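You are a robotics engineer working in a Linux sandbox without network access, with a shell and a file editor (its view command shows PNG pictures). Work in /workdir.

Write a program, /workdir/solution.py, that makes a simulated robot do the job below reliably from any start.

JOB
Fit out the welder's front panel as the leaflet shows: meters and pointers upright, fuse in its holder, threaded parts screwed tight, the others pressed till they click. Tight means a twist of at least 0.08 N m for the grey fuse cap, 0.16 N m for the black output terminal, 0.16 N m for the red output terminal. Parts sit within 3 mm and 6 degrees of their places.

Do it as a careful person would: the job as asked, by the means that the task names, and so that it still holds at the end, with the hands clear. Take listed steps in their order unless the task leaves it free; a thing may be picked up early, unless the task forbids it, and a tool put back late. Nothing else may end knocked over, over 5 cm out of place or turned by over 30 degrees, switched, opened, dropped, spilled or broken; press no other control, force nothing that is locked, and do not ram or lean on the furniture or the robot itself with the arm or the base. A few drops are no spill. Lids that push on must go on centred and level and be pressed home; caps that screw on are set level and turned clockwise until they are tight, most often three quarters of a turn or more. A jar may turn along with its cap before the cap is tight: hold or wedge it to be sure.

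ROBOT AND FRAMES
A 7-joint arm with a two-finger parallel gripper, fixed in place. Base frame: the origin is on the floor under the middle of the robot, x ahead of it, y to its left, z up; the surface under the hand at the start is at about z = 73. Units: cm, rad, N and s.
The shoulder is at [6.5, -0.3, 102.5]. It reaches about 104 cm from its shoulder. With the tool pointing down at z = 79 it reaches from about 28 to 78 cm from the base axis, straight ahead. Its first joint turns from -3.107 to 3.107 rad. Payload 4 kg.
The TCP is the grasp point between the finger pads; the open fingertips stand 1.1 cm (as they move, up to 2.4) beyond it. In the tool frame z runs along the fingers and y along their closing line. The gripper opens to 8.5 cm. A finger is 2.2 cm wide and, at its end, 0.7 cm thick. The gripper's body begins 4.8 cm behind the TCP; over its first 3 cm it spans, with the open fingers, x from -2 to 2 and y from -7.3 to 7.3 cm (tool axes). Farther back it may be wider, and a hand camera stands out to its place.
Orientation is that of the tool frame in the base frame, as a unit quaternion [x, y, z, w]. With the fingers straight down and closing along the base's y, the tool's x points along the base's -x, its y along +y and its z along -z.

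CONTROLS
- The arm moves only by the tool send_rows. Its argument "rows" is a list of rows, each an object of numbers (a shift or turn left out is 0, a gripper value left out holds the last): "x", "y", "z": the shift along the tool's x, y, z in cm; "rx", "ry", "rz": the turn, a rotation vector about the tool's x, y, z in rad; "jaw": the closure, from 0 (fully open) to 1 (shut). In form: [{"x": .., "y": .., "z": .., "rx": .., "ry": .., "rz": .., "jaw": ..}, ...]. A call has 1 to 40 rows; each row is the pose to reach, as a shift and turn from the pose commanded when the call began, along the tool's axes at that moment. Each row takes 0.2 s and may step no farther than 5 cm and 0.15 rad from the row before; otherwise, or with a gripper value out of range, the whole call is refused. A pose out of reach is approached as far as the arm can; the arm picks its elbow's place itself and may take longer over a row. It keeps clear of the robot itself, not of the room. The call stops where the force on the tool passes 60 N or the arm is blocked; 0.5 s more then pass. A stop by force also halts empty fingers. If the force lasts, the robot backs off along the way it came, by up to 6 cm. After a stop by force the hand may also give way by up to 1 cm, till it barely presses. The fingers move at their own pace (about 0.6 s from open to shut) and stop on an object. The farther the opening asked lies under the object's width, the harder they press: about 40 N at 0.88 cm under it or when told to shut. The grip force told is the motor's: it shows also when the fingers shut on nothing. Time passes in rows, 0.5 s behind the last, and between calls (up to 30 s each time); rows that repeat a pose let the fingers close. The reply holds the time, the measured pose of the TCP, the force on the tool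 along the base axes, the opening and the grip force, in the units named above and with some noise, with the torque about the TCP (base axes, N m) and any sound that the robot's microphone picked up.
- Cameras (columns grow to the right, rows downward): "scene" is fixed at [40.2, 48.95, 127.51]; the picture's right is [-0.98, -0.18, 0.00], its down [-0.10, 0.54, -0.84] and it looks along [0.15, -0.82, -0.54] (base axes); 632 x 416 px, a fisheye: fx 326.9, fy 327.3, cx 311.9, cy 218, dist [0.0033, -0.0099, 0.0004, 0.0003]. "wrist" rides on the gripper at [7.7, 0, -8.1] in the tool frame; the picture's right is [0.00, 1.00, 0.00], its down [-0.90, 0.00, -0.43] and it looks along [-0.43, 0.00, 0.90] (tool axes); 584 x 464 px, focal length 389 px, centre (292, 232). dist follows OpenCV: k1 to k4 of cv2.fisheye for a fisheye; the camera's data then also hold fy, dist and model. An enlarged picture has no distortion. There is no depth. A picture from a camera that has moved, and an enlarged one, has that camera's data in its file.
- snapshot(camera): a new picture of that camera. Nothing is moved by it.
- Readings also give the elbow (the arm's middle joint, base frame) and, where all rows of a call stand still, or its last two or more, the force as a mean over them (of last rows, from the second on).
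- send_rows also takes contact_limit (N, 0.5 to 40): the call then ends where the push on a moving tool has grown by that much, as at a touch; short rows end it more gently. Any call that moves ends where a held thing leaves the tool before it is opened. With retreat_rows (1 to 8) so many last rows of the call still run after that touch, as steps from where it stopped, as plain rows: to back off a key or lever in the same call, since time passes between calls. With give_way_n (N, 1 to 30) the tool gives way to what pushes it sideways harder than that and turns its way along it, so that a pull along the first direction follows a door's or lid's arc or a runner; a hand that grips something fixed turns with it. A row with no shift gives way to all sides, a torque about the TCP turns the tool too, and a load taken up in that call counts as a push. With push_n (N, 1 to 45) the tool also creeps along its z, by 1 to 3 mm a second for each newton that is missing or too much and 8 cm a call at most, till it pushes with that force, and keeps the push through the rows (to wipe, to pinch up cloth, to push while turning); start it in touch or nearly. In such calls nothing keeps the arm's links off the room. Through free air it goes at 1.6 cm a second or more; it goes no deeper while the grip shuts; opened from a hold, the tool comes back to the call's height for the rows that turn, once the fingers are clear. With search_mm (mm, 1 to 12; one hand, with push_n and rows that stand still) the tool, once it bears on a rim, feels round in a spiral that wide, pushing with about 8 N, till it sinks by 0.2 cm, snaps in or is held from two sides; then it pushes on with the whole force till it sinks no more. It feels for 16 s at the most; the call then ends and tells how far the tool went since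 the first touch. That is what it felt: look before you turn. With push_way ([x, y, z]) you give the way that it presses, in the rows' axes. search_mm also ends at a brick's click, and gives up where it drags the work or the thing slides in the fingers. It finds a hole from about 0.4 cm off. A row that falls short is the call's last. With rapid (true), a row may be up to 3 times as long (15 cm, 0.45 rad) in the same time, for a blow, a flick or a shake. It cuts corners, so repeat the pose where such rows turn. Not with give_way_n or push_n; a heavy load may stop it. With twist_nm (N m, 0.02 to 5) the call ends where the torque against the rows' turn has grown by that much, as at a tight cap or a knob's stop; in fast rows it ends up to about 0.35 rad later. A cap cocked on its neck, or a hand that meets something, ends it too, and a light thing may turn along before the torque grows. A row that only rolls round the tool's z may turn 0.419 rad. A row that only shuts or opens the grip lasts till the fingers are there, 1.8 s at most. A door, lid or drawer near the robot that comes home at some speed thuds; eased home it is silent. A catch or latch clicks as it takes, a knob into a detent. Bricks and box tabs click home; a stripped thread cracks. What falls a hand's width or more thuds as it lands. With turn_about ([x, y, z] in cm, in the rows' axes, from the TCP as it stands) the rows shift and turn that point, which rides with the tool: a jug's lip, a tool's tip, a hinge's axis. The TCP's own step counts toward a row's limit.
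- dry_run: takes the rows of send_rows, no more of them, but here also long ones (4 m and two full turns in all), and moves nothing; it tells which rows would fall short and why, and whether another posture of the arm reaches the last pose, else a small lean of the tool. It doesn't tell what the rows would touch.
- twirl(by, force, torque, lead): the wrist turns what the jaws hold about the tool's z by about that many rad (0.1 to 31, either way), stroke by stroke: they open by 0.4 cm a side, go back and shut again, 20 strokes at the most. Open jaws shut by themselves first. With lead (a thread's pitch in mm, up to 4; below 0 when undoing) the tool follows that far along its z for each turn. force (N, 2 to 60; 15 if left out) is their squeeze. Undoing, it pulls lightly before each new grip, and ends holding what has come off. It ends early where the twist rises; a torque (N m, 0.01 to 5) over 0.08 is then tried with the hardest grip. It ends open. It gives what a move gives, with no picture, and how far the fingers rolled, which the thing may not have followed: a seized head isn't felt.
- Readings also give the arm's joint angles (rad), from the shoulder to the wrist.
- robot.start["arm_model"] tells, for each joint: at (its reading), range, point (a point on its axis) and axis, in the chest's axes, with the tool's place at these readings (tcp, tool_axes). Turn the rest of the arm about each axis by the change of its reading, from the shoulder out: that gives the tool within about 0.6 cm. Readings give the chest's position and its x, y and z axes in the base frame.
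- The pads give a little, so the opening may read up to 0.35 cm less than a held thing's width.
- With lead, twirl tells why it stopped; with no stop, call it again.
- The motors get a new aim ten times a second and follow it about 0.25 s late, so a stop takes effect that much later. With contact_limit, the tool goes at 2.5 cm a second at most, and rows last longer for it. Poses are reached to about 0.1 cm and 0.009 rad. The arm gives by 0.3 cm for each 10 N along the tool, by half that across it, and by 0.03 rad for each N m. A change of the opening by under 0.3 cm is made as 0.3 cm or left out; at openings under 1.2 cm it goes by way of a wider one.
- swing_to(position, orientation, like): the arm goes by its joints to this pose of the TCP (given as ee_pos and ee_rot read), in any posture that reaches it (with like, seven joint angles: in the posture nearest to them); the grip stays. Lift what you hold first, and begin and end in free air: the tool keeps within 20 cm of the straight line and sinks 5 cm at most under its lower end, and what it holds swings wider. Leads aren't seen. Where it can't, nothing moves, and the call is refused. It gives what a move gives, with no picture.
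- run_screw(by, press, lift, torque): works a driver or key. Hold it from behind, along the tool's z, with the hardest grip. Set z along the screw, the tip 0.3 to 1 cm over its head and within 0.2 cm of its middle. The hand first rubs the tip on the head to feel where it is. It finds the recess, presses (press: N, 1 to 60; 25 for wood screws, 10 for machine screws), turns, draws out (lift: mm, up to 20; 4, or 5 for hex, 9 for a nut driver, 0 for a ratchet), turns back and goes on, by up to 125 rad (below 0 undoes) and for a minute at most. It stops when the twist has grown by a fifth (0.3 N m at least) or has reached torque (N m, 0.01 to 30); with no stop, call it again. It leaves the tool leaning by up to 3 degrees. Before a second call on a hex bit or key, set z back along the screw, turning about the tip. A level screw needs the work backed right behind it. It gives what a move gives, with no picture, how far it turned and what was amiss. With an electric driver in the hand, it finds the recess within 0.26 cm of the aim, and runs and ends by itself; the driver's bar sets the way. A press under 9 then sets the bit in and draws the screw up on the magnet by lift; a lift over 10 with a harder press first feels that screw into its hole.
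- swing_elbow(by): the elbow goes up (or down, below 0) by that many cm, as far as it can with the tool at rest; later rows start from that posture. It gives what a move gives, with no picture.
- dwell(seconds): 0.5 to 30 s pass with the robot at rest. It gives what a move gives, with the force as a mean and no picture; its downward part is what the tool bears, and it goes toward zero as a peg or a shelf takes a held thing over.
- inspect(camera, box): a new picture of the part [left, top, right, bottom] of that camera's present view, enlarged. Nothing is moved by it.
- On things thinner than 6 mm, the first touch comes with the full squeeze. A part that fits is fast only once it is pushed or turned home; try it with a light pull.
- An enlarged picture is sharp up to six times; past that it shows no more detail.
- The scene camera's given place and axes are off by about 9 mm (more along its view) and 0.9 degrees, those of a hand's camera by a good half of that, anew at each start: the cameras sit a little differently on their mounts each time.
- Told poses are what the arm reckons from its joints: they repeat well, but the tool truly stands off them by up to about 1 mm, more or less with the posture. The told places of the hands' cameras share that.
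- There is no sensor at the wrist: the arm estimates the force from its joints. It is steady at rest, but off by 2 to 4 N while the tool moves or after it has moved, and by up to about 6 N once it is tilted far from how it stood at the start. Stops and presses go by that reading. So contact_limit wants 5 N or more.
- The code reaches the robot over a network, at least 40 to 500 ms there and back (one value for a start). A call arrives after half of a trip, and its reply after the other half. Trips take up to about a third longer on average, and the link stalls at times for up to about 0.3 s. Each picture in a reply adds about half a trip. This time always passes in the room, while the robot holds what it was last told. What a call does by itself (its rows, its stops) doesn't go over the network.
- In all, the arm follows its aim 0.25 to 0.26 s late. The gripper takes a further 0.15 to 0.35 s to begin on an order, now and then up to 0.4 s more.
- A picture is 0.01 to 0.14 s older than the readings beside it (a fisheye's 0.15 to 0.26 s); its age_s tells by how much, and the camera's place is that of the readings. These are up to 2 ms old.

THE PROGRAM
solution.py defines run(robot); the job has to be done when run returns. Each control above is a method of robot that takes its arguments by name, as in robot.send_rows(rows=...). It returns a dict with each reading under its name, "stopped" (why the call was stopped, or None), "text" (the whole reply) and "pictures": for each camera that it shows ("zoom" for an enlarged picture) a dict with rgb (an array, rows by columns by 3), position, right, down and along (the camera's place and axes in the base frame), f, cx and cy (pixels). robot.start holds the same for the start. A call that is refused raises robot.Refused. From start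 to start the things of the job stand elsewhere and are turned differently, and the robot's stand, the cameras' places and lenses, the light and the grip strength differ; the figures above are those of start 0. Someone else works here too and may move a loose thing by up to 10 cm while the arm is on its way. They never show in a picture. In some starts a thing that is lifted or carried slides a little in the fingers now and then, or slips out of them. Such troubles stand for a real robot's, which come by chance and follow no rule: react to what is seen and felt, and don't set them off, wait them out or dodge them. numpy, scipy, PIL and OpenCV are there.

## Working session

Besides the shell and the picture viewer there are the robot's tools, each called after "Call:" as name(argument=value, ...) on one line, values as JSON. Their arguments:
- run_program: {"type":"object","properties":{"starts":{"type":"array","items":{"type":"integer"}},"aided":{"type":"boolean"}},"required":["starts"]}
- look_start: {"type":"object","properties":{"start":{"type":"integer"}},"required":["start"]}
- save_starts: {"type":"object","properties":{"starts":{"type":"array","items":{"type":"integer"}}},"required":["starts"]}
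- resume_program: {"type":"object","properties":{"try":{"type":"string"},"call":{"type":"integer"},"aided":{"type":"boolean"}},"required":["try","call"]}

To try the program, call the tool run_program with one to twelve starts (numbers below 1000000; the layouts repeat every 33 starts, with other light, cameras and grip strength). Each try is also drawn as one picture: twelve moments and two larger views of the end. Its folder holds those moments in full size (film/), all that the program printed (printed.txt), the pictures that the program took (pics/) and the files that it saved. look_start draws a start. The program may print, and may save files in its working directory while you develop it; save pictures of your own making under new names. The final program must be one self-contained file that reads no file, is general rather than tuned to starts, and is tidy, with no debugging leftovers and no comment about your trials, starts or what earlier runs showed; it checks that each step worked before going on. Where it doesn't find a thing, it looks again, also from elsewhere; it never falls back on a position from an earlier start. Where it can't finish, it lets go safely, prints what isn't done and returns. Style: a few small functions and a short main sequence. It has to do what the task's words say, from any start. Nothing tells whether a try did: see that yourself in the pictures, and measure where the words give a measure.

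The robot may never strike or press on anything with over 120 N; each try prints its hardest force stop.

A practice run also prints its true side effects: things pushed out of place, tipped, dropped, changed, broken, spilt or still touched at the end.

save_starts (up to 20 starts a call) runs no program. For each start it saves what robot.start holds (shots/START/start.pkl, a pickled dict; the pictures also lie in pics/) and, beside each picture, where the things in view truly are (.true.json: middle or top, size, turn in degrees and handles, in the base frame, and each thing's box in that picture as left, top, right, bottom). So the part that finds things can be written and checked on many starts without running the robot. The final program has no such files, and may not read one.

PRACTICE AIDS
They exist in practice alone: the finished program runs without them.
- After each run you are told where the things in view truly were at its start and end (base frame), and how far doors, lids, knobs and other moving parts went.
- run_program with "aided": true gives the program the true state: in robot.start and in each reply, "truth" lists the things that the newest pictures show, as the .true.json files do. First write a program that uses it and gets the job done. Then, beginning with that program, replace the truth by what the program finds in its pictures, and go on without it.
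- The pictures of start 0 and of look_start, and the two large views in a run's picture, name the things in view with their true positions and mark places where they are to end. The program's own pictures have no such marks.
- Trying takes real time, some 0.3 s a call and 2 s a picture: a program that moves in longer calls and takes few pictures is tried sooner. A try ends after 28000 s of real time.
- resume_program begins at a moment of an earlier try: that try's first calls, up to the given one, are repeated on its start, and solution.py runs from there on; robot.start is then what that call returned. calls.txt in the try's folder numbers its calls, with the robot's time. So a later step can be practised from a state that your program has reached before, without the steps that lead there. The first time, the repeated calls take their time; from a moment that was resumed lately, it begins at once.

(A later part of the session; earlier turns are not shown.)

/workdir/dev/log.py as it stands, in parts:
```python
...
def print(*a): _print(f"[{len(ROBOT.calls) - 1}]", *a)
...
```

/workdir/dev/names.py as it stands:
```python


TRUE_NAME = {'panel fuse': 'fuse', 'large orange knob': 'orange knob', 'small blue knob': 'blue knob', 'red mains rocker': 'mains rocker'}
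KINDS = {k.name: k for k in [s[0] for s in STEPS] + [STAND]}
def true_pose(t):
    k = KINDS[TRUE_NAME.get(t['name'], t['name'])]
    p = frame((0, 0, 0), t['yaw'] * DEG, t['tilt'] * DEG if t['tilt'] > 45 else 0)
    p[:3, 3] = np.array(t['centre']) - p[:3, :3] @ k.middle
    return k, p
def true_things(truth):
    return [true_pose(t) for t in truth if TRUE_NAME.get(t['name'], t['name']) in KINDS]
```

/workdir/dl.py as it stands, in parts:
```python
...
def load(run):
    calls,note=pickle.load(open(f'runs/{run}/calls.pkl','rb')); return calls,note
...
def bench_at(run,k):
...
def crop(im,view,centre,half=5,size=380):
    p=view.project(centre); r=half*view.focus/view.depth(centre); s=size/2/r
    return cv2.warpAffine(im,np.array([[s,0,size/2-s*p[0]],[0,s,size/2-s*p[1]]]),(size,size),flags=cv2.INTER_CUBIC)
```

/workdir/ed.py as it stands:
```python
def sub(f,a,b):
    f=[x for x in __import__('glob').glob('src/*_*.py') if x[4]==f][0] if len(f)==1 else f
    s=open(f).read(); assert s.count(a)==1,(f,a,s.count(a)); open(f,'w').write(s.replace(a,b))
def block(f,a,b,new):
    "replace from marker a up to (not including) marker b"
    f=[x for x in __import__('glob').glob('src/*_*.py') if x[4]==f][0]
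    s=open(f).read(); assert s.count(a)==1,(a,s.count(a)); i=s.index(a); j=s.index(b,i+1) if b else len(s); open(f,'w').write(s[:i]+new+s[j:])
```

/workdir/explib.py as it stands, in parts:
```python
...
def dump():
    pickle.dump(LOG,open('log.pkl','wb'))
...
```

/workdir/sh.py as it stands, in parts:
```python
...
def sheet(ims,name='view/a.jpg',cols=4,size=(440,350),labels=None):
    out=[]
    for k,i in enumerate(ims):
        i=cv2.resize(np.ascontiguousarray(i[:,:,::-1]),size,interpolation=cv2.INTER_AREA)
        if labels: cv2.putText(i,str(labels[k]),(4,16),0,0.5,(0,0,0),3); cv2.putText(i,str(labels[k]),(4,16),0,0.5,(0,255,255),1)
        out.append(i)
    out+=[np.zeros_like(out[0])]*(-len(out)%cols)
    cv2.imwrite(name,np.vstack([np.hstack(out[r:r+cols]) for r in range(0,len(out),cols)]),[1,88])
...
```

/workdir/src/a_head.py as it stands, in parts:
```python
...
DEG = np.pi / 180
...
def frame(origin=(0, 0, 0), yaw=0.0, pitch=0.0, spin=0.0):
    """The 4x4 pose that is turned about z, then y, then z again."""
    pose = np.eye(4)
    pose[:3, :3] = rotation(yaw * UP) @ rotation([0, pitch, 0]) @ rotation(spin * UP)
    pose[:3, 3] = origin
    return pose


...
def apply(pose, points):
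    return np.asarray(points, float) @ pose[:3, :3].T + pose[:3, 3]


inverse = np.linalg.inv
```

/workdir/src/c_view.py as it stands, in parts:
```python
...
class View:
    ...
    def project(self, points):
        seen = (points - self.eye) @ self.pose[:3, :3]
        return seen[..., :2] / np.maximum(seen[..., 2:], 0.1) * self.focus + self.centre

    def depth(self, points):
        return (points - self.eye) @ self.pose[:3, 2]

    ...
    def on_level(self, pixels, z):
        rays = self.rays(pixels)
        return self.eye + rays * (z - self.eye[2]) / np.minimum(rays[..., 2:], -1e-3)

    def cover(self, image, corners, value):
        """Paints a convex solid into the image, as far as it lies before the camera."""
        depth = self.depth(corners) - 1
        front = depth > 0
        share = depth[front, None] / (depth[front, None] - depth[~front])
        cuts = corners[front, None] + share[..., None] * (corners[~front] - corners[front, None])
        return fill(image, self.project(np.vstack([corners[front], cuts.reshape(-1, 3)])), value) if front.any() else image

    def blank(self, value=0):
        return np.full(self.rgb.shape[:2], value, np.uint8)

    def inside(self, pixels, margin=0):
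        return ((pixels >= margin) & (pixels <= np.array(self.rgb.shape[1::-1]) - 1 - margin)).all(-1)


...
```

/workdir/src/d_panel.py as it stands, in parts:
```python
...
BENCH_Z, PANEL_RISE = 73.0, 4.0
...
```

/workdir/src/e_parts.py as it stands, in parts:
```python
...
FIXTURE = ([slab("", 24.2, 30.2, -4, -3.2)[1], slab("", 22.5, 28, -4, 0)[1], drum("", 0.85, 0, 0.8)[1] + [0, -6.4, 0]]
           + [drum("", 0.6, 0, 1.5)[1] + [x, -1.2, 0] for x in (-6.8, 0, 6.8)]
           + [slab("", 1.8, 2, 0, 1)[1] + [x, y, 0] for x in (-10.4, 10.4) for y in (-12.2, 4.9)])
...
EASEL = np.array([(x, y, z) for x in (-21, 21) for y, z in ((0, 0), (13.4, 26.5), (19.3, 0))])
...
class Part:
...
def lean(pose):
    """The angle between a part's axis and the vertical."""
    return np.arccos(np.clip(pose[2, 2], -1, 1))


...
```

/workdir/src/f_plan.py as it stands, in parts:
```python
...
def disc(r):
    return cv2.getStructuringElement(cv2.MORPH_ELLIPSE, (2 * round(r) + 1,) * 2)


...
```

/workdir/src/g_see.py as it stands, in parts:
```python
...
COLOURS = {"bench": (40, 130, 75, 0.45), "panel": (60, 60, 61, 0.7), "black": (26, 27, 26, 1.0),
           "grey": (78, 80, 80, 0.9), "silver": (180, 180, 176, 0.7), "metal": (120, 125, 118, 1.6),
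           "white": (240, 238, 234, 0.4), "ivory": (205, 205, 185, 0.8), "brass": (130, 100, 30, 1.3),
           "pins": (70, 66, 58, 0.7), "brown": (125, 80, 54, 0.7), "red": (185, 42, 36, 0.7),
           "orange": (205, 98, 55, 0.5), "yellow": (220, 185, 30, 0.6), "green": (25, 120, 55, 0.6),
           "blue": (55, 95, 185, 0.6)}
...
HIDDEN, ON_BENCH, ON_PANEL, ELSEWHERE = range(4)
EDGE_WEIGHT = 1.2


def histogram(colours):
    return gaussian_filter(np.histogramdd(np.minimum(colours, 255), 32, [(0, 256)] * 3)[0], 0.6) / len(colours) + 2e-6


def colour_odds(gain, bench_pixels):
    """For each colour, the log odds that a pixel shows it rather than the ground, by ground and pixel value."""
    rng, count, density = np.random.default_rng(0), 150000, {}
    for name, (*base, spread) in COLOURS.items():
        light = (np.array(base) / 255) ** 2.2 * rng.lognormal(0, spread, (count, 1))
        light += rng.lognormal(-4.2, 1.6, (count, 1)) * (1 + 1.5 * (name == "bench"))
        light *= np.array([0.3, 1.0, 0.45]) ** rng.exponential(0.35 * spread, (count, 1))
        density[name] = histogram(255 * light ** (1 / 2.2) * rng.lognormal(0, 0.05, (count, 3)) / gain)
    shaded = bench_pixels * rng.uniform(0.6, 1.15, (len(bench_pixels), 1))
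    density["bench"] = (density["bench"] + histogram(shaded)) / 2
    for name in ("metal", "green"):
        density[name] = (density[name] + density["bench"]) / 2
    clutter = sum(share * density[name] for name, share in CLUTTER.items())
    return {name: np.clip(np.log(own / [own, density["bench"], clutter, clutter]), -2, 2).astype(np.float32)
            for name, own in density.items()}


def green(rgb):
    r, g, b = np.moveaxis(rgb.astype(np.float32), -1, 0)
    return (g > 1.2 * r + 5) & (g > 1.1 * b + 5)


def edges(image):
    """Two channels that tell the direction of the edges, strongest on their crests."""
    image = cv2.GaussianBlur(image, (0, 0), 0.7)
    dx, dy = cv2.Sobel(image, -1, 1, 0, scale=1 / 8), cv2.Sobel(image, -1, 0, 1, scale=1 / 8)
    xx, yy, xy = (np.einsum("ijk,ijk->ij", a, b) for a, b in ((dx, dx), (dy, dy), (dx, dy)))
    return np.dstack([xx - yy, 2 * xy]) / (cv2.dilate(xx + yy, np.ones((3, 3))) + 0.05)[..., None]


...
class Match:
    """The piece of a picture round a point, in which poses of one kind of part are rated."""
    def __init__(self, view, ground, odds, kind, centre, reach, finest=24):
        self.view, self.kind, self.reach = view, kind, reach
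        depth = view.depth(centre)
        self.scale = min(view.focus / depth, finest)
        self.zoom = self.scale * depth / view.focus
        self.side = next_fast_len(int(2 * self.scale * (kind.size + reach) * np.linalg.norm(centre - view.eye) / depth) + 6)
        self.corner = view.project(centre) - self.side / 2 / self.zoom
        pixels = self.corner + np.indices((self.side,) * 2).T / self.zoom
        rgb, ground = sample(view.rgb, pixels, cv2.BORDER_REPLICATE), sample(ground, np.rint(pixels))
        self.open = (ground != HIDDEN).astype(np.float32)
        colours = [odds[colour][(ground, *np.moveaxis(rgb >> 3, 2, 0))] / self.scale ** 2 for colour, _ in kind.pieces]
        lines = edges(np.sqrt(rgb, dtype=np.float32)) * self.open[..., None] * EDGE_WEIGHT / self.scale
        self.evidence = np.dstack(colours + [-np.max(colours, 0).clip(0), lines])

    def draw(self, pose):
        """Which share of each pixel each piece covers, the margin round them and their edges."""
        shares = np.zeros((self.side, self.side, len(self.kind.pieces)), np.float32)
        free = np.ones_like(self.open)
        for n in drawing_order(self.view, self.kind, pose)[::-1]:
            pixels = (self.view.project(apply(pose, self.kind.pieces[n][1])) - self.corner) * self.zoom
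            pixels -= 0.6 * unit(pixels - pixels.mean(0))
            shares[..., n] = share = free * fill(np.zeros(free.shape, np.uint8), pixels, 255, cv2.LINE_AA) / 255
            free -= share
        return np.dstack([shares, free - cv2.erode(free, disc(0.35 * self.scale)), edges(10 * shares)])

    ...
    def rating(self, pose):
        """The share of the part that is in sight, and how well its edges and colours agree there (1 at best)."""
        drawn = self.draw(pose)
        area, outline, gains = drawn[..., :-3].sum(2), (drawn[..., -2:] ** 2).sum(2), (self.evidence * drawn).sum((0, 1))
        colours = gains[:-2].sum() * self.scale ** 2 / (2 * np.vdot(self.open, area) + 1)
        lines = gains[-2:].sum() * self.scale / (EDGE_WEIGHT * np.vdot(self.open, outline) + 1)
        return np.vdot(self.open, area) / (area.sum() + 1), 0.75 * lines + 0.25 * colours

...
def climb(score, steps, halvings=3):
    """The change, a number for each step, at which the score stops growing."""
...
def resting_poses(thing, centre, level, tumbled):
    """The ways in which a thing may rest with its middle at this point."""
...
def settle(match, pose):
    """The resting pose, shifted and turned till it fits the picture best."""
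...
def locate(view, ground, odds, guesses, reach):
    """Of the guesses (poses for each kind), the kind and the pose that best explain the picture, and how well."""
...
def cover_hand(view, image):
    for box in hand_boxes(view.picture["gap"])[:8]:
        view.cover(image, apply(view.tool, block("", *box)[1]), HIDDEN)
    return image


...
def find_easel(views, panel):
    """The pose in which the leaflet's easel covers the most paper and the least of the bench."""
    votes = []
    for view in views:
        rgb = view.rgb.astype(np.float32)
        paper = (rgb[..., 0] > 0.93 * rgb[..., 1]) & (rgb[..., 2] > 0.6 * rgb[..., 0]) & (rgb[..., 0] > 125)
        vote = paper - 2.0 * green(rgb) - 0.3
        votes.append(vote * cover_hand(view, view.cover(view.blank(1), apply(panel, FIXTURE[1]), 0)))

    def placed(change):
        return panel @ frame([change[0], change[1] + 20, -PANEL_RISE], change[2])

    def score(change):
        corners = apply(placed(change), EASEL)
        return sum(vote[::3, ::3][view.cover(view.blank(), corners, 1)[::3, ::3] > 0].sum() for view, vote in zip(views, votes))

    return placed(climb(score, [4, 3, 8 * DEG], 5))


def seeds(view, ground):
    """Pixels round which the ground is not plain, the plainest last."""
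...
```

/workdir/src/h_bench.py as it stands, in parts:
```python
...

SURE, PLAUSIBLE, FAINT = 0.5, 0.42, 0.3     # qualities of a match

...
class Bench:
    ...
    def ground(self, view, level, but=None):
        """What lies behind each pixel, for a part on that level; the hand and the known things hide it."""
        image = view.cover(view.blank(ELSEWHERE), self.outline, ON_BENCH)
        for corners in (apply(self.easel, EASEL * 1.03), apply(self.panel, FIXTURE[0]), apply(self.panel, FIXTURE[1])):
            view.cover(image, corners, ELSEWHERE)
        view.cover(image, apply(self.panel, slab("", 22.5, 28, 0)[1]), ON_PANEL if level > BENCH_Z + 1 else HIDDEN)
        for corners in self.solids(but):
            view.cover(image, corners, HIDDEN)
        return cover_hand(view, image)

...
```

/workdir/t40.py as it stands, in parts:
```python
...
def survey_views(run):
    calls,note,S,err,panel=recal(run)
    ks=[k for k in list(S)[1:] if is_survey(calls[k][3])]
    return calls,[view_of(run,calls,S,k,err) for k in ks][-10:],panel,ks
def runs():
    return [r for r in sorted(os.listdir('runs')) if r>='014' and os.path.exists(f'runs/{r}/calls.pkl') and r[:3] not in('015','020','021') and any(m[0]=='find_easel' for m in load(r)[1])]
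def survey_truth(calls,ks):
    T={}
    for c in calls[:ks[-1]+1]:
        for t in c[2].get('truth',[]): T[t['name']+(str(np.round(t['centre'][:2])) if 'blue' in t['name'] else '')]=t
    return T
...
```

```bash
cd /workdir && export OMP_NUM_THREADS=1 && cat sh.py && cat > t41.py <<'EOF'
"t41.py run:name ... : survey crops of a thing, with what discover makes of it"
from t40 import *
ims=[];labs=[]
for a in sys.argv[1:]:
    run,name=a.split(':'); calls,V,panel,ks=survey_views(run); b=bench_at(run,ks[-1])[0]
    truth=true_things(survey_truth(calls,ks).values()); k,p=[(k,p) for k,p in truth if name in k.name][0]; c=apply(p,k.middle)
    for t in b.things:
        if t.kind is k: t.pose=None
    for v in V:
        if not v.inside(v.project(c),0): continue
        g=b.ground(v,73); m=Match(v,g,b.odds,k,c,.7); sh,q=m.rating(settle(m,p))
        if sh<.3: continue
        sd=seeds(v,np.uint8(g==ON_BENCH)); d=[np.linalg.norm(v.on_level(s,74.5)-c) for s in sd]; n=int(np.argmin(d)) if d else -1
        r=locate(v,g,b.odds,{t.kind:list(resting_poses(t,v.on_level(sd[n],74.5),73,False)) for t in b.things},.6) if d and d[n]<3 else None
        im=v.rgb.copy(); im[cv2.morphologyEx(g,cv2.MORPH_GRADIENT,np.ones((2,2)))>0]=(255,0,255)
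        ims.append(crop(im,v,c,5,250)); labs.append(f'{run[9:]} s{sh:.1f} q{q:.2f} #{n} d{d[n] if d else 99:.1f} '+(f'{r[0].name[:7]} {r[2]:.2f}' if r else ''))
sheet(ims,labels=labs,cols=7,size=(250,250))
EOF
python t41.py 014_start7:green 018_start4:fuse 018_start4:cap 019_start12:green 019_start19:fuse 019_start25:fuse 019_start30:green 022_start1:cap 022_start18:fuse 022_start20:fuse 022_start20:cap 022_start24:green "024_start21:red pil"
```

```text
import sys,pickle,cv2,numpy as np
def sheet(ims,name='view/a.jpg',cols=4,size=(440,350),labels=None):
    out=[]
    for k,i in enumerate(ims):
        i=cv2.resize(np.ascontiguousarray(i[:,:,::-1]),size,interpolation=cv2.INTER_AREA)
        if labels: cv2.putText(i,str(labels[k]),(4,16),0,0.5,(0,0,0),3); cv2.putText(i,str(labels[k]),(4,16),0,0.5,(0,255,255),1)
        out.append(i)
    out+=[np.zeros_like(out[0])]*(-len(out)%cols)
    cv2.imwrite(name,np.vstack([np.hstack(out[r:r+cols]) for r in range(0,len(out),cols)]),[1,88])
if __name__=='__main__':
    L=pickle.load(open(f'runs/{sys.argv[1]}/log.pkl','rb'))
    L=[l for l in L if any(k in l['tag'] for k in sys.argv[2:])]
    sheet([list(l['pictures'].values())[0]['rgb'] for l in L],labels=[l['tag'] for l in L])
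```

View /workdir/view/a.jpg

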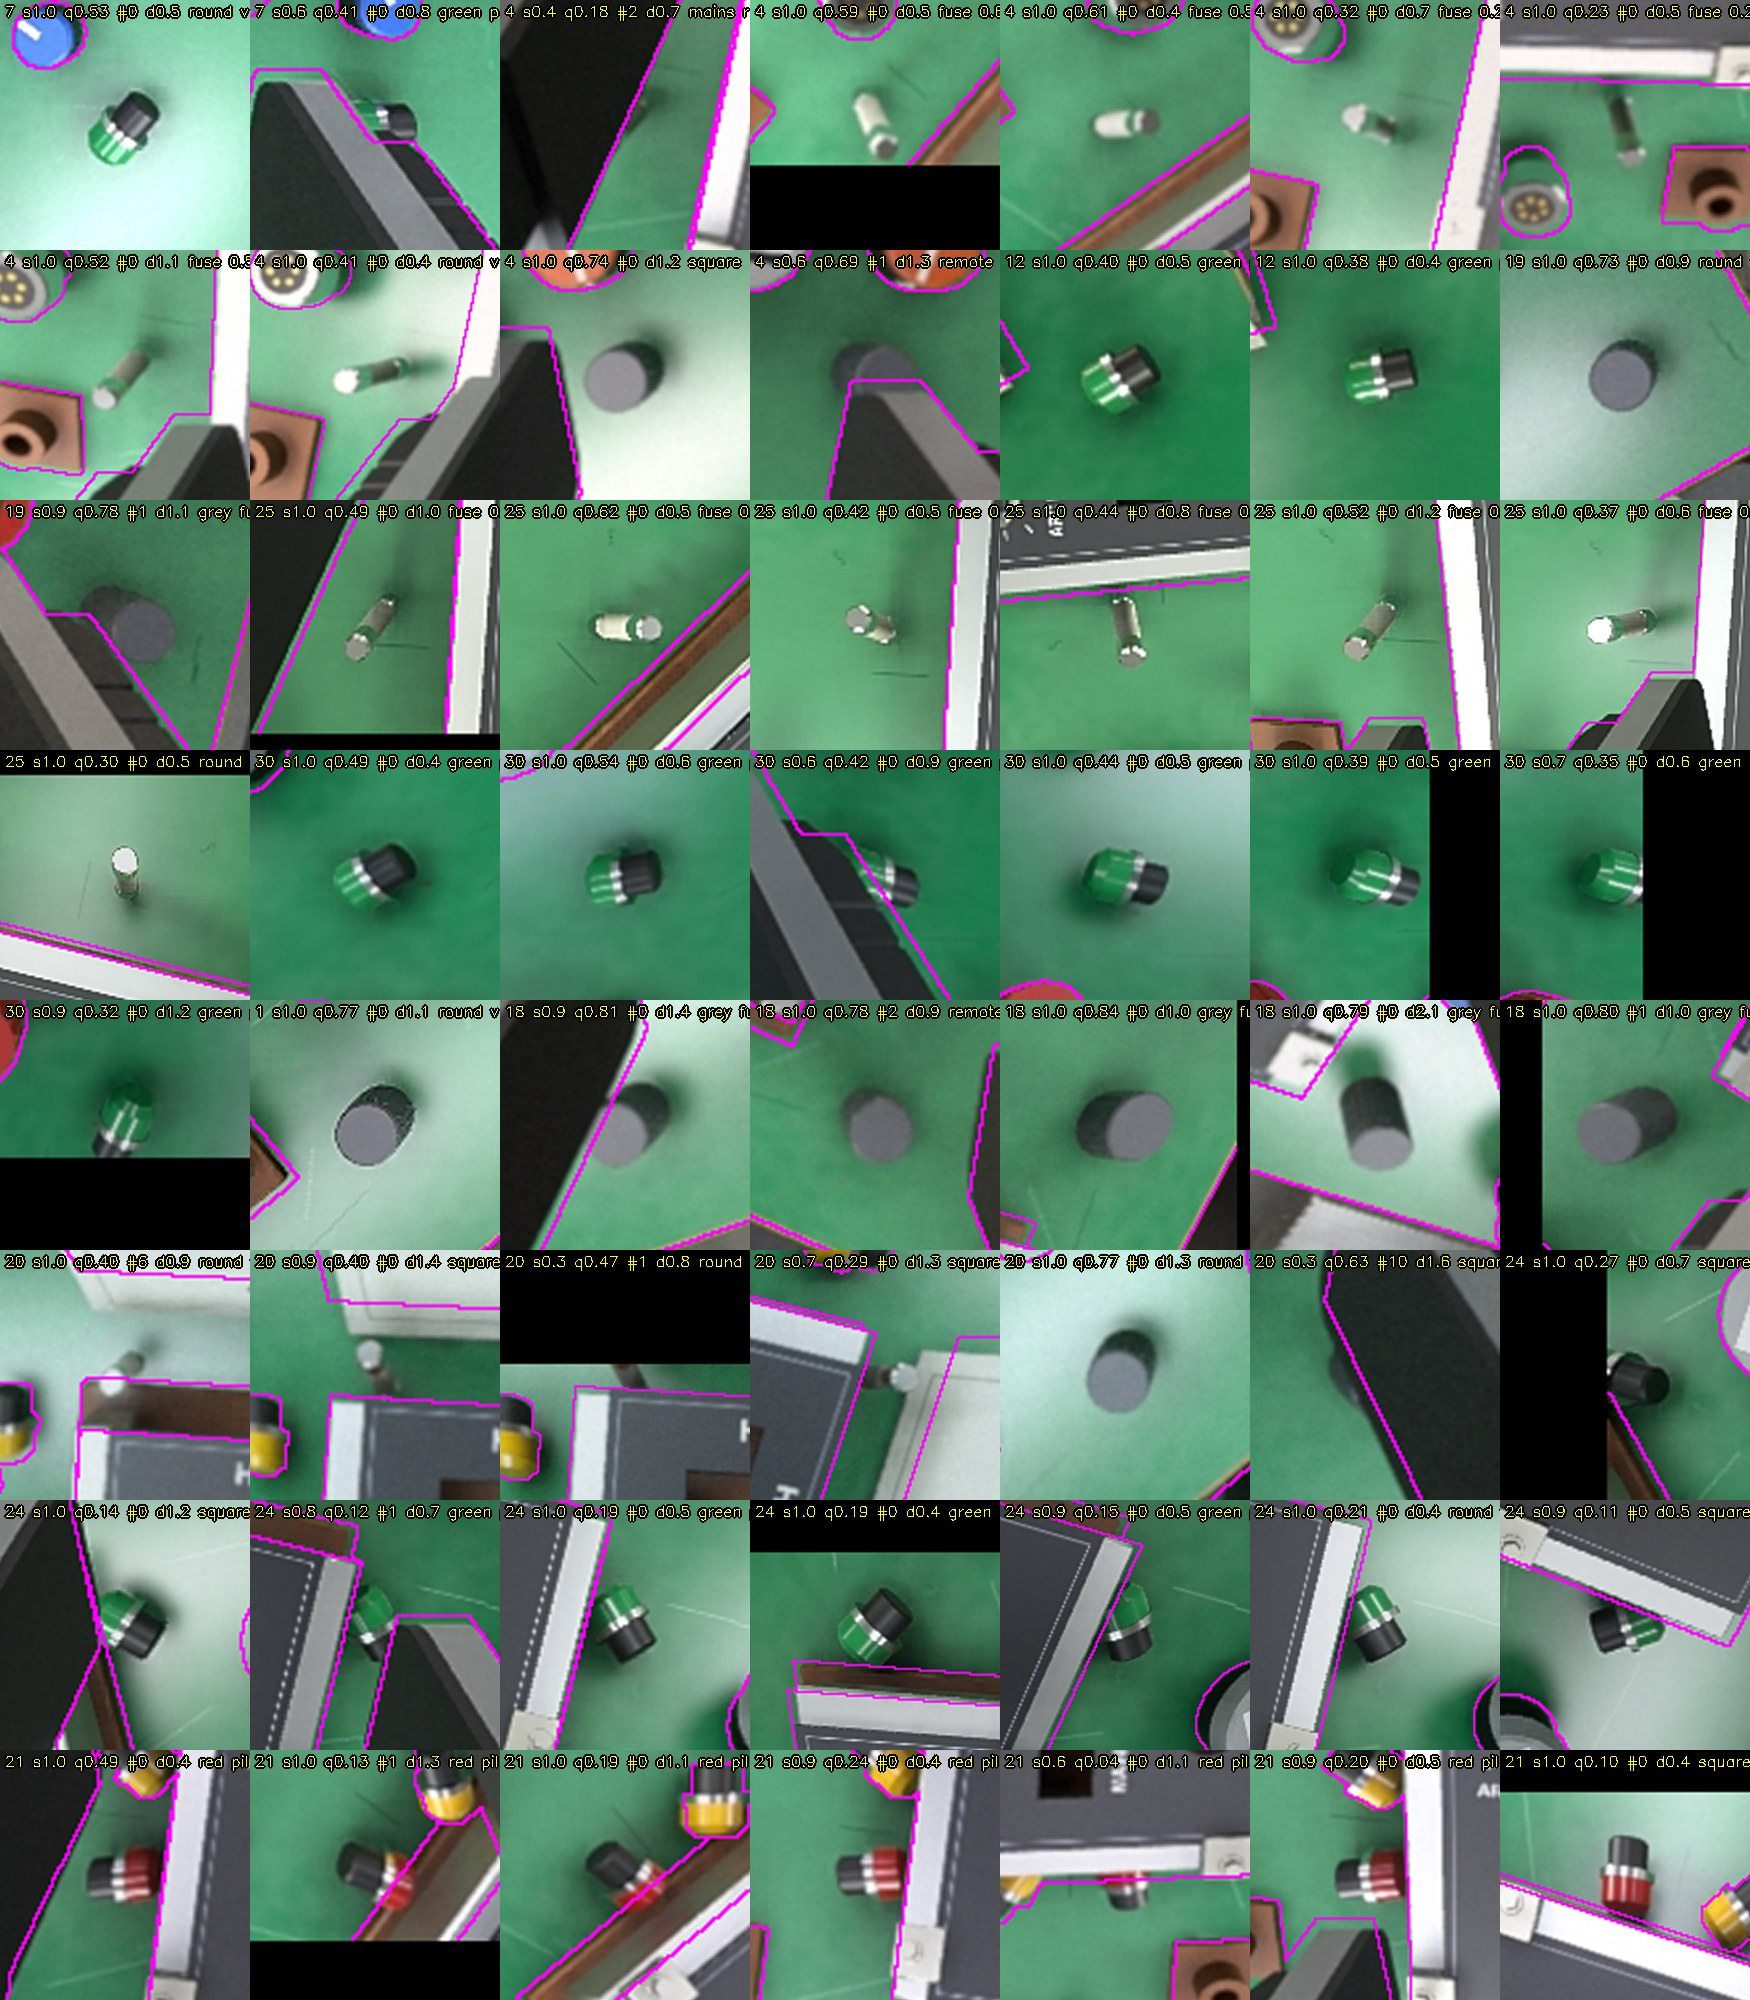

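```bash
cd /workdir && export OMP_NUM_THREADS=1 && cat t38.py t36.py && cat > t42.py <<'EOF'
"build seeds.pkl: per run the seeds in survey views with the true thing (or None)"
from t40 import *
out={}; seen=set()
for run in runs()[::-1]:
    if run[4:] in seen: continue
    seen.add(run[4:]); calls,V,panel,ks=survey_views(run); b=bench_at(run,ks[-1])[0]; truth=true_things(survey_truth(calls,ks).values()); L=[]
    for t in b.things: t.pose=None
    for v in V:
        g=b.ground(v,73); used=set()
        for s in seeds(v,np.uint8(g==ON_BENCH))[:24]:
            c=v.on_level(s,74.5)
            if g[s[1],s[0]]!=ON_BENCH or v.depth(c)>70: continue
            d=[np.linalg.norm(apply(p,k.middle)-c) for k,p in truth]; n=int(np.argmin(d)); k,p=truth[n]
            if d[n]<k.size+.3:
                if n in used: continue
                used.add(n); sh=Match(v,g,b.odds,k,apply(p,k.middle),.5,finest=8).rating(p)[0]
                if sh>.7: L.append((v.picture['call'],c,k.name,p))
            elif d[n]>k.size+3: L.append((v.picture['call'],c,None,None))
    out[run]=L; print(run,sum(x[2] is not None for x in L),sum(x[2] is None for x in L),end='; ',flush=True)
pickle.dump(out,open('seeds.pkl','wb'))
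EOF
python t42.py
```

```text
"stance recognition on tumbled.pkl: t38.py part-of-2 [filter]"
from dl import *
D=pickle.load(open('tumbled.pkl','rb')); B={}; seen={}; n=[0,0]
runs=sorted({d[0] for d in D})[int(sys.argv[1])::2]
for run,k,name,tilt,c,dist,srch,yaw in D:
    if run not in runs or not eval(sys.argv[2] if len(sys.argv)>2 else 'True'): continue
    key=(run,name,round(tilt/10),srch,tuple((c/3).round())); seen[key]=seen.get(key,0)+1
    if seen[key]>2: continue
    if run not in B: B={run:bench_at(run,k)}
    b,calls,note,S,err=B[run]; set_state(b,note,k); v=view_of(run,calls,S,k,err); kind=KINDS[name]
    for t in b.things:
        if t.pose is not None and np.linalg.norm(t.centre-c)<2.2: t.pose=None
    g=b.ground(v,73); part=Part(kind); c0=c+[0.2,-0.2,0]
    if Match(v,g,b.odds,kind,c,0.5,finest=8).rating(frame(c-kind.middle))[0]<0.7: continue
    _,pose,q=locate(v,g,b.odds,{kind:list(resting_poses(part,c0,73,True))},0.6)
    e=np.linalg.norm(apply(pose,kind.middle)-c); L=lean(pose)/DEG; 
    ok=(abs(L-tilt)<12 or (kind is FUSE and abs(180-L-tilt)<12)) and e<0.5
    n[0]+=1; n[1]+=ok and q>PLAUSIBLE
    if not ok or q<PLAUSIBLE: print(run[4:],k,name,'S' if srch else 'H',f'd{dist:.0f} true {tilt} seen {L:.0f} e{e:.2f} q{q:.2f}')
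print(n)
"collect sightings of tumbled parts -> tumbled.pkl"
from dl import *
D=[]
for run in sys.argv[1:]:
    calls,note=load(run); S=shots(run,calls); err=[m[2][0][0] for m in note if m[0]=='calibrate'][0]
    for k in S:
        if not any(w in calls[k][3] for w in('aim_at','search')): continue
        for t in calls[k][2].get('truth',[]):
            name=TRUE_NAME.get(t['name'],t['name'])
            if name in KINDS and name==calls[k][3].split('|')[0] and 73<t['centre'][2]<76:
                v=view_of(run,calls,S,k,err); c=np.array(t['centre'])
                if v.inside(v.project(c),30): D.append((run,k,name,t['tilt'],c,float(np.linalg.norm(c-v.eye)),'search' in calls[k][3],t['yaw']))
pickle.dump(D,open('tumbled.pkl','wb')); print(len(D))
024_start21 67 10; 022_start24 58 3; 022_start20 50 42; 022_start18 57 4; 022_start14 58 25; 022_start13 50 13; 022_start1 54 3; 019_start9 68 24; 019_start6 73 4; 019_start5 60 9; 019_start30 56 12; 019_start25 57 5; 019_start19 67 4; 019_start12 54 37; 019_start11 67 4; 019_start10 54 5; 018_start8 66 11; 018_start4 62 17; 018_start2 58 14; 018_start0 55 10; 017_start7 60 9; 017_start3 58 9; 017_start29 58 9; 017_start22 63 5; 
```

```bash
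cd /workdir && export OMP_NUM_THREADS=1 && cat > t43.py <<'EOF'
"t43.py half [override code] : multi-kind locate on seeds.pkl -> res{half}.pkl"
import dl
from t40 import *
exec(os.environ.get('OV',''),vars(dl))
D=pickle.load(open('seeds.pkl','rb')); res=[]
for run in list(D)[int(sys.argv[1])::2]:
    calls,V,panel,ks=survey_views(run); b=bench_at(run,ks[-1])[0]; V={v.picture['call']:v for v in V}; G={}
    for t in b.things: t.pose=None
    for i,(k,c,name,p) in enumerate(D[run]):
        if name and any(w in name for w in('knob','terminal','stand','meter','rocker','yellow','red')) and i%3: continue
        v=V[k]
        if k not in G: G[k]=b.ground(v,73)
        kind,pose,q=locate(v,G[k],b.odds,{t.kind:list(resting_poses(t,c,73,False)) for t in b.things},.6)
        ok=name==kind.name and abs(lean(pose)-lean(p))<.3 and np.linalg.norm(apply(pose,kind.middle)-apply(p,kind.middle))<.8
        res.append((run,k,name,kind.name,ok,q,c))
pickle.dump(res,open(f'res{sys.argv[1]}.pkl','wb'))
EOF
cat > t43.sh <<'EOF'
export OMP_NUM_THREADS=1
python t43.py 0 & python t43.py 1; wait
python - <<'E'
import pickle,numpy as np
R=pickle.load(open('res0.pkl','rb'))+pickle.load(open('res1.pkl','rb')); out=[]
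for name,g in (('fuse',lambda n:n=='fuse'),('cap',lambda n:'cap' in n),('green',lambda n:'green' in n),('recep',lambda n:'recep' in n),('light',lambda n:'light' in n and 'green' not in n),('rest',lambda n:any(w in n for w in('knob','terminal','stand','meter','rocker')))):
    r=[x for x in R if x[2] and g(x[2])]; q=[x[5] for x in r if x[4]]
    out.append(f'{name} {len(q)}/{len(r)} q{np.percentile(q,10):.2f}/{np.median(q):.2f}')
print('; '.join(out))
print('wrong',[(x[2][:7],x[3][:7],round(float(x[5]),2)) for x in sorted((x for x in R if x[2] and not x[4]),key=lambda x:-x[5])[:8]])
print('false',[(x[0][9:],x[3][:7],round(float(x[5]),2)) for x in sorted((x for x in R if not x[2]),key=lambda x:-x[5])[:10]])
E
EOF
time bash t43.sh
```

```text
fuse 104/133 q0.44/0.55; cap 70/81 q0.73/0.78; green 84/94 q0.42/0.51; recep 85/89 q0.54/0.67; light 52/57 q0.60/0.67; rest 289/297 q0.69/0.81
wrong [('orange ', 'red out', 0.63), ('grey fu', 'remote ', 0.61), ('orange ', 'red out', 0.6), ('orange ', 'red out', 0.58), ('orange ', 'red out', 0.55), ('grey fu', 'remote ', 0.55), ('fuse', 'fuse', 0.51), ('fuse', 'fuse', 0.46)]
false [('20', 'fuse', 0.61), ('20', 'fuse', 0.61), ('20', 'fuse', 0.59), ('12', 'fuse', 0.56), ('4', 'fuse', 0.45), ('7', 'fuse', 0.43), ('2', 'orange ', 0.42), ('9', 'fuse', 0.41), ('20', 'fuse', 0.4), ('4', 'orange ', 0.38)]
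real	1m54.942s
user	3m43.491s
sys	0m3.346s
```

```bash
cd /workdir && export OMP_NUM_THREADS=1 && cp -r src src_bak6 && cat > e.py <<'EOF'
from ed import *
sub('g','''    shaded = bench_pixels * rng.uniform(0.6, 1.15, (len(bench_pixels), 1))
    density["bench"] = (density["bench"] + histogram(shaded)) / 2
''','''    shaded = rng.choice(bench_pixels, count) * rng.uniform(0.6, 1.15, (count, 1))
    glare = rng.uniform(0, 1, (count, 1)) ** GLARE * (255 / gain * gain.mean() * rng.lognormal(0, 0.02, (count, 3))) ** 2.2
    density["bench"] = (density["bench"] + histogram(shaded) + GW * histogram((shaded ** 2.2 + glare) ** (1 / 2.2))) / (2 + GW)
''')
sub('g','''    return {name: np.clip(np.log(own / [own, density["bench"], clutter, clutter]), -2, 2).astype(np.float32)
            for name, own in density.items()}''','''    others = MIX * np.mean([density[name] for name in COLOURS if name not in ("bench", "panel")], axis=0)
    return {name: np.clip(np.log(own / [own, density["bench"] + others, clutter + others, clutter + others]), -2, 2).astype(np.float32)
            for name, own in density.items()}''')
sub('g','EDGE_WEIGHT = 1.2\n','EDGE_WEIGHT = 1.2\nGLARE, GW, MIX, DEFICIT = 1, 0, 0, 0\n')
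sub('g','''        self.evidence = np.dstack(colours + [-np.max(colours, 0).clip(0), lines])''','''        self.evidence = np.dstack(colours + [-np.max(colours, 0).clip(0), lines, -DEFICIT * self.open * EDGE_WEIGHT / self.scale])''')
sub('g','''        return np.dstack([shares, free - cv2.erode(free, disc(0.35 * self.scale)), edges(10 * shares)])''','''        lines = edges(10 * shares)
        return np.dstack([shares, free - cv2.erode(free, disc(0.35 * self.scale)), lines, (lines ** 2).sum(2)])''')
sub('g','''drawn[..., :-3].sum(2), (drawn[..., -2:] ** 2).sum(2), (self''','''drawn[..., :-4].sum(2), drawn[..., -1], (self''')
sub('g','gains[:-2].sum()','gains[:-3].sum()'); sub('g','gains[-2:].sum()','gains[-3:-1].sum()')
EOF
python e.py; for o in "GW=1" "DEFICIT=.25" "MIX=.5" "GW=1;DEFICIT=.25"; do echo "== $o"; OV="$o" bash t43.sh; done
```

```text
== GW=1
fuse 115/133 q0.40/0.53; cap 78/81 q0.73/0.79; green 89/94 q0.42/0.51; recep 89/89 q0.53/0.64; light 55/57 q0.59/0.66; rest 293/297 q0.67/0.81
wrong [('grey fu', 'remote ', 0.6), ('orange ', 'red out', 0.6), ('orange ', 'red out', 0.58), ('orange ', 'red out', 0.55), ('grey fu', 'remote ', 0.55), ('yellow ', 'black o', 0.44), ('fuse', 'fuse', 0.44), ('fuse', 'red out', 0.39)]
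false [('20', 'fuse', 0.59), ('20', 'fuse', 0.58), ('20', 'fuse', 0.56), ('20', 'fuse', 0.53), ('12', 'fuse', 0.49), ('7', 'fuse', 0.42), ('2', 'orange ', 0.42), ('4', 'fuse', 0.42), ('14', 'fuse', 0.4), ('9', 'fuse', 0.4)]
== DEFICIT=.25
fuse 119/133 q0.42/0.55; cap 79/81 q0.71/0.78; green 87/94 q0.42/0.51; recep 88/89 q0.55/0.67; light 53/57 q0.59/0.67; rest 287/297 q0.70/0.81
wrong [('orange ', 'red out', 0.63), ('orange ', 'red out', 0.6), ('orange ', 'red out', 0.58), ('orange ', 'red out', 0.55), ('fuse', 'fuse', 0.51), ('fuse', 'fuse', 0.46), ('yellow ', 'black o', 0.45), ('fuse', 'fuse', 0.44)]
false [('20', 'fuse', 0.61), ('20', 'fuse', 0.61), ('20', 'fuse', 0.6), ('20', 'fuse', 0.6), ('12', 'fuse', 0.59), ('20', 'fuse', 0.58), ('20', 'fuse', 0.5), ('9', 'fuse', 0.49), ('14', 'fuse', 0.43), ('7', 'fuse', 0.43)]
== MIX=.5
fuse 110/133 q0.35/0.49; cap 77/81 q0.69/0.77; green 87/94 q0.37/0.47; recep 88/89 q0.46/0.59; light 54/57 q0.53/0.62; rest 294/297 q0.67/0.78
wrong [('round v', 'square ', 0.39), ('yellow ', 'black o', 0.38), ('fuse', 'fuse', 0.33), ('red pil', 'mains r', 0.33), ('fuse', 'fuse', 0.28), ('green p', 'round v', 0.28), ('fuse', 'fuse', 0.25), ('grey fu', 'round v', 0.25)]
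false [('20', 'fuse', 0.51), ('20', 'fuse', 0.51), ('20', 'fuse', 0.5), ('20', 'fuse', 0.47), ('12', 'fuse', 0.47), ('20', 'fuse', 0.46), ('9', 'fuse', 0.4), ('2', 'orange ', 0.39), ('7', 'fuse', 0.37), ('24', 'orange ', 0.36)]
== GW=1;DEFICIT=.25
fuse 127/133 q0.39/0.52; cap 81/81 q0.72/0.79; green 94/94 q0.40/0.51; recep 89/89 q0.53/0.64; light 55/57 q0.59/0.66; rest 289/297 q0.68/0.81
wrong [('orange ', 'red out', 0.63), ('orange ', 'red out', 0.6), ('orange ', 'red out', 0.58), ('orange ', 'red out', 0.55), ('yellow ', 'black o', 0.45), ('fuse', 'fuse', 0.44), ('fuse', 'fuse', 0.41), ('fuse', 'red out', 0.39)]
false [('20', 'fuse', 0.59), ('20', 'fuse', 0.59), ('20', 'fuse', 0.58), ('20', 'fuse', 0.57), ('12', 'fuse', 0.57), ('20', 'fuse', 0.55), ('20', 'fuse', 0.55), ('9', 'fuse', 0.48), ('29', 'fuse', 0.42), ('7', 'fuse', 0.42)]
```

```bash
cd /workdir && for o in "GW=1;DEFICIT=.25;MIX=.25" "GW=1;DEFICIT=.25;MIX=.5" "GW=.5;DEFICIT=.15;MIX=.4" "GW=1;DEFICIT=.25;MIX=1"; do echo "== $o"; OV="$o" bash t43.sh; done
```

```text
== GW=1;DEFICIT=.25;MIX=.25
fuse 127/133 q0.35/0.49; cap 81/81 q0.70/0.78; green 94/94 q0.38/0.49; recep 89/89 q0.49/0.60; light 56/57 q0.55/0.63; rest 293/297 q0.66/0.79
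wrong [('yellow ', 'black o', 0.41), ('fuse', 'fuse', 0.37), ('fuse', 'fuse', 0.36), ('round v', 'square ', 0.31), ('square ', 'fuse', 0.3), ('fuse', 'red out', 0.29), ('fuse', 'fuse', 0.29), ('fuse', 'green p', 0.26)]
false [('20', 'fuse', 0.56), ('12', 'fuse', 0.54), ('20', 'fuse', 0.52), ('20', 'fuse', 0.52), ('20', 'fuse', 0.52), ('20', 'fuse', 0.5), ('20', 'fuse', 0.49), ('9', 'fuse', 0.42), ('29', 'fuse', 0.41), ('20', 'fuse', 0.41)]
== GW=1;DEFICIT=.25;MIX=.5
fuse 128/133 q0.32/0.46; cap 81/81 q0.69/0.77; green 94/94 q0.37/0.48; recep 89/89 q0.46/0.57; light 56/57 q0.52/0.62; rest 293/297 q0.64/0.78
wrong [('yellow ', 'black o', 0.39), ('fuse', 'fuse', 0.29), ('round v', 'square ', 0.29), ('square ', 'fuse', 0.29), ('fuse', 'fuse', 0.28), ('fuse', 'fuse', 0.27), ('fuse', 'fuse', 0.27), ('black o', 'green p', 0.25)]
false [('20', 'fuse', 0.56), ('20', 'fuse', 0.54), ('12', 'fuse', 0.5), ('20', 'fuse', 0.5), ('20', 'fuse', 0.47), ('20', 'fuse', 0.45), ('9', 'fuse', 0.41), ('2', 'orange ', 0.39), ('20', 'fuse', 0.38), ('24', 'orange ', 0.38)]
== GW=.5;DEFICIT=.15;MIX=.4
fuse 123/133 q0.34/0.48; cap 81/81 q0.69/0.77; green 93/94 q0.37/0.48; recep 89/89 q0.47/0.59; light 56/57 q0.53/0.62; rest 293/297 q0.65/0.79
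wrong [('yellow ', 'black o', 0.39), ('fuse', 'fuse', 0.35), ('fuse', 'fuse', 0.35), ('round v', 'square ', 0.34), ('square ', 'fuse', 0.3), ('fuse', 'fuse', 0.29), ('square ', 'fuse', 0.27), ('fuse', 'fuse', 0.27)]
false [('20', 'fuse', 0.54), ('20', 'fuse', 0.51), ('20', 'fuse', 0.51), ('12', 'fuse', 0.51), ('20', 'fuse', 0.49), ('20', 'fuse', 0.46), ('9', 'fuse', 0.4), ('20', 'fuse', 0.39), ('2', 'orange ', 0.39), ('29', 'fuse', 0.38)]
== GW=1;DEFICIT=.25;MIX=1
fuse 129/133 q0.28/0.42; cap 81/81 q0.65/0.72; green 94/94 q0.33/0.46; recep 89/89 q0.42/0.54; light 54/57 q0.51/0.60; rest 291/297 q0.61/0.77
wrong [('red pil', 'red pil', 0.45), ('red pil', 'red pil', 0.41), ('yellow ', 'black o', 0.35), ('square ', 'fuse', 0.31), ('fuse', 'fuse', 0.27), ('square ', 'fuse', 0.26), ('fuse', 'fuse', 0.24), ('black o', 'green p', 0.23)]
false [('20', 'fuse', 0.52), ('20', 'fuse', 0.51), ('20', 'fuse', 0.49), ('12', 'fuse', 0.47), ('20', 'fuse', 0.42), ('20', 'fuse', 0.41), ('2', 'orange ', 0.39), ('9', 'fuse', 0.37), ('24', 'orange ', 0.37), ('0', 'orange ', 0.36)]
```

```bash
cd /workdir && export OMP_NUM_THREADS=1 && cat > q.py <<'EOF'
from t40 import *
D=pickle.load(open('seeds.pkl','rb'))
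def fe(views,panel,votef):
    votes=[votef(v.rgb.astype(np.float32),v.rgb)*cover_hand(v,v.cover(v.blank(1),apply(panel,FIXTURE[1]),0)) for v in views]
    def placed(change): return panel @ frame([change[0], change[1] + 20, -PANEL_RISE], change[2])
    def score(change):
        corners = apply(placed(change), EASEL)
        return sum(vote[::3, ::3][view.cover(view.blank(), corners, 1)[::3, ::3] > 0].sum() for view, vote in zip(views, votes))
    return placed(climb(score, [4, 3, 8 * DEG], 5))
P=lambda c,a,t:(c[...,0]>a*c[...,1])&(c[...,2]>.6*c[...,0])&(c[...,0]>t)
F={'old':lambda c,u:P(c,.93,125)-2.*green(u)-.3,'.87':lambda c,u:P(c,.87,110)-2.*green(u)-.3,'two':lambda c,u:.5*P(c,.93,125)+.5*P(c,.85,100)-2.*green(u)-.3,'g':lambda c,u:P(c,.93,125)-2.*green(u)-.1}
E={k:[] for k in F}
for run in D:
    calls,V,panel,ks=survey_views(run); l=survey_truth(calls,ks)['panel leaflet']; T=inverse(frame([*l['centre'][:2],73],l['yaw']*DEG)@frame([0,-9.65,0]))
    for k,f in F.items():
        e=T@fe(V,panel,f); E[k].append([*apply(e,[[-21,0,0],[21,0,0]])[:,1],e[0,3]])
np.set_printoptions(linewidth=200)
for k,e in E.items(): e=np.array(e); print(k,'front max',e[:,:2].max(1).round(1),'\n   min',e[:,:2].min().round(1),'side',np.abs(e[:,2]).max().round(1))
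EOF
python q.py
```

```text
old front max [0.5 0.3 1.7 0.5 0.8 0.5 0.4 1.4 0.5 0.4 0.3 0.2 0.3 0.8 0.3 0.5 0.4 0.3 0.4 0.4 0.8 0.4 0.5 1.3] 
   min -0.1 side 1.1
.87 front max [0.5 0.3 1.3 0.5 0.8 0.5 0.4 0.4 0.5 0.4 0.2 0.2 0.3 0.8 0.3 0.5 0.3 0.3 0.4 0.4 0.8 0.4 0.5 0.4] 
   min -0.1 side 1.1
two front max [0.5 0.3 1.7 0.5 0.8 0.5 0.4 0.6 0.5 0.4 0.3 0.2 0.3 0.8 0.3 0.5 0.4 0.3 0.4 0.4 0.8 0.4 0.5 0.4] 
   min -0.1 side 1.1
g front max [0.5 0.3 1.7 0.5 0.7 0.4 0.4 0.6 0.5 0.4 0.2 0.2 0.3 0.8 0.3 0.5 0.3 0.3 0.4 0.4 0.6 0.4 0.5 0.4] 
   min -0.1 side 1.1
```

```bash
cd /workdir && export OMP_NUM_THREADS=1 && cat > e.py <<'EOF'
from ed import *
sub('g','(rgb[..., 0] > 0.93 * rgb[..., 1]) & (rgb[..., 2] > 0.6 * rgb[..., 0]) & (rgb[..., 0] > 125)','(rgb[..., 0] > 0.87 * rgb[..., 1]) & (rgb[..., 2] > 0.6 * rgb[..., 0]) & (rgb[..., 0] > 110)')
sub('g','GLARE, GW, MIX, DEFICIT = 1, 0, 0, 0','GLARE, GW, MIX, DEFICIT = 1, 1, 0.35, 0.25')
sub('h','apply(self.easel, EASEL * 1.03)','apply(self.easel, EASEL * [1.05, 1.1, 1.05] - [0, 1.2, 0])')
EOF
python e.py; cat > q.py <<'EOF'
"single-kind quality at empty places, and parts of the quality at true ones"
from t40 import *
D=pickle.load(open('seeds.pkl','rb')); rng=np.random.default_rng(int(sys.argv[1])); E={}; Q={}
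for run in list(D)[int(sys.argv[1])::2]:
    calls,V,panel,ks=survey_views(run); b=bench_at(run,ks[-1])[0]; b.easel=find_easel(V,panel); truth=true_things(survey_truth(calls,ks).values())
    for t in b.things: t.pose=None
    for k,p in truth: [t for t in b.things if t.kind is k and t.pose is None][0].pose=p
    for v in V:
        g=b.ground(v,73)
        for name in ('fuse','green pilot light','remote receptacle','grey fuse cap'):
            k=KINDS[name]
            for _ in range(30):
                px=rng.uniform([20,20],[560,440]); c=v.on_level(px,74.3)
                if g[int(px[1]),int(px[0])]==ON_BENCH and v.depth(c)<55 and np.abs(apply(inverse(panel),c)[:2]/[20,22]).max()<1 and Match(v,g,b.odds,k,c,.5,finest=8).rating(frame(c-k.middle))[0]>.7:
                    E.setdefault(name,[]).append(locate(v,g,b.odds,{k:list(resting_poses(Part(k),c,73,True))},1.0)[2]); break
            t=[t for t in b.things if t.kind is k][0]
            if t.pose is not None and v.inside(v.project(t.centre),5) and v.depth(t.centre)<60:
                g2=b.ground(v,73,t)
                if Match(v,g2,b.odds,k,t.centre,.5,finest=8).rating(t.pose)[0]>.7: Q.setdefault(name,[]).append(locate(v,g2,b.odds,{k:list(resting_poses(t,t.centre,73,False))},.4)[2])
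for n in E: print(n,'empty',len(E[n]),np.percentile(E[n],[50,80,90,97,100]).round(2),'there',len(Q[n]),np.percentile(Q[n],[0,3,10,30,50]).round(2))
EOF
python q.py 0 > a.log & python q.py 1; wait; cat a.log
```

```text
green pilot light empty 111 [0.03 0.1  0.13 0.18 0.57] there 48 [0.3  0.32 0.37 0.45 0.49]
remote receptacle empty 108 [0.05 0.11 0.15 0.19 0.25] there 47 [0.37 0.42 0.46 0.53 0.58]
grey fuse cap empty 109 [0.01 0.08 0.15 0.2  0.56] there 40 [0.57 0.66 0.7  0.76 0.78]
fuse empty 112 [0.02 0.06 0.11 0.19 0.32] there 67 [0.19 0.25 0.31 0.38 0.46]
green pilot light empty 113 [0.04 0.1  0.17 0.3  0.42] there 43 [0.3  0.34 0.4  0.47 0.49]
grey fuse cap empty 111 [0.01 0.1  0.16 0.21 0.34] there 44 [0.62 0.63 0.69 0.75 0.76]
fuse empty 106 [0.02 0.08 0.14 0.21 0.32] there 68 [0.01 0.28 0.35 0.39 0.48]
remote receptacle empty 108 [0.07 0.13 0.17 0.2  0.26] there 44 [0.4  0.47 0.52 0.56 0.59]
```

```bash
cd /workdir && export OMP_NUM_THREADS=1 && sed -i 's/b=bench_at(run,ks\[-1\])\[0\];/b=bench_at(run,ks[-1])[0]; b.easel=find_easel(V,panel);/' t42.py t43.py && sed -i 's/SURE, PLAUSIBLE, FAINT = 0.5, 0.42, 0.3 /SURE, PLAUSIBLE, FAINT = 0.46, 0.38, 0.24 /' src/h_bench.py && python t42.py && bash t43.sh && (python t38.py 0 > a.log & python t38.py 1; wait; cat a.log)
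```

```text
024_start21 67 10; 022_start24 58 3; 022_start20 50 17; 022_start18 57 4; 022_start14 58 16; 022_start13 50 9; 022_start1 54 2; 019_start9 68 10; 019_start6 73 4; 019_start5 60 8; 019_start30 56 11; 019_start25 57 5; 019_start19 67 4; 019_start12 54 29; 019_start11 67 4; 019_start10 54 4; 018_start8 66 9; 018_start4 62 14; 018_start2 58 13; 018_start0 55 8; 017_start7 60 5; 017_start3 58 7; 017_start29 58 6; 017_start22 63 5; fuse 127/133 q0.34/0.47; cap 81/81 q0.69/0.78; green 94/94 q0.38/0.49; recep 89/89 q0.48/0.59; light 67/68 q0.54/0.64; rest 291/294 q0.66/0.79
wrong [('mains r', 'red pil', 0.49), ('yellow ', 'black o', 0.4), ('fuse', 'fuse', 0.36), ('fuse', 'fuse', 0.3), ('square ', 'fuse', 0.29), ('fuse', 'fuse', 0.29), ('fuse', 'fuse', 0.28), ('fuse', 'red out', 0.27)]
false [('2', 'orange ', 0.39), ('24', 'orange ', 0.38), ('0', 'orange ', 0.37), ('4', 'orange ', 0.37), ('20', 'square ', 0.35), ('10', 'orange ', 0.34), ('8', 'square ', 0.34), ('14', 'orange ', 0.34), ('4', 'square ', 0.34), ('30', 'orange ', 0.34)]
start14 102 grey fuse cap H d19 true 89 seen 180 e2.64 q0.28
start14 525 yellow pilot light H d19 true 96 seen 0 e1.62 q0.15
start14 667 remote receptacle H d17 true 180 seen 0 e2.15 q0.18
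start14 669 remote receptacle S d30 true 180 seen 0 e0.08 q0.42
start14 671 remote receptacle H d20 true 180 seen 0 e0.59 q0.41
start14 708 remote receptacle H d17 true 90 seen 90 e0.18 q0.25
start20 596 green pilot light H d20 true 96 seen 76 e2.07 q0.27
start20 798 remote receptacle S d30 true 73 seen 73 e0.09 q0.28
start20 814 remote receptacle H d19 true 73 seen 73 e0.12 q0.37
start10 265 remote receptacle H d19 true 180 seen 0 e2.01 q0.23
start10 287 remote receptacle H d19 true 180 seen 0 e1.95 q0.25
start10 372 remote receptacle S d30 true 180 seen 0 e0.09 q0.50
start10 374 remote receptacle H d20 true 180 seen 0 e0.44 q0.46
[147, np.int64(134)]
start13 53 fuse H d22 true 90 seen 90 e0.24 q0.27
start13 97 grey fuse cap S d33 true 180 seen 0 e0.09 q0.72
start13 434 green pilot light H d21 true 90 seen 96 e0.35 q0.37
start13 492 green pilot light H d19 true 96 seen 96 e1.84 q0.27
start18 57 fuse H d21 true 90 seen 0 e2.10 q0.21
start18 280 square ammeter S d30 true 73 seen 90 e0.64 q0.46
start18 398 green pilot light H d21 true 96 seen 76 e1.16 q0.28
start18 429 green pilot light H d21 true 96 seen 76 e1.12 q0.30
start18 776 remote receptacle S d31 true 73 seen 73 e0.04 q0.31
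start18 778 remote receptacle H d20 true 73 seen 73 e0.10 q0.38
start24 117 grey fuse cap H d19 true 180 seen 0 e0.04 q0.53
start24 157 grey fuse cap H d19 true 180 seen 0 e0.00 q0.54
start24 166 grey fuse cap H d21 true 180 seen 0 e0.06 q0.60
start24 168 grey fuse cap H d19 true 180 seen 0 e0.07 q0.55
start24 247 grey fuse cap H d19 true 180 seen 0 e0.02 q0.56
start8 136 square ammeter H d20 true 0 seen 0 e0.70 q0.54
start29 306 remote receptacle S d34 true 73 seen 90 e0.51 q0.30
start29 308 remote receptacle H d19 true 73 seen 0 e0.29 q0.22
start29 322 remote receptacle H d20 true 90 seen 90 e1.44 q0.27
start29 324 remote receptacle H d18 true 90 seen 73 e0.55 q0.23
[180, np.int64(160)]
```

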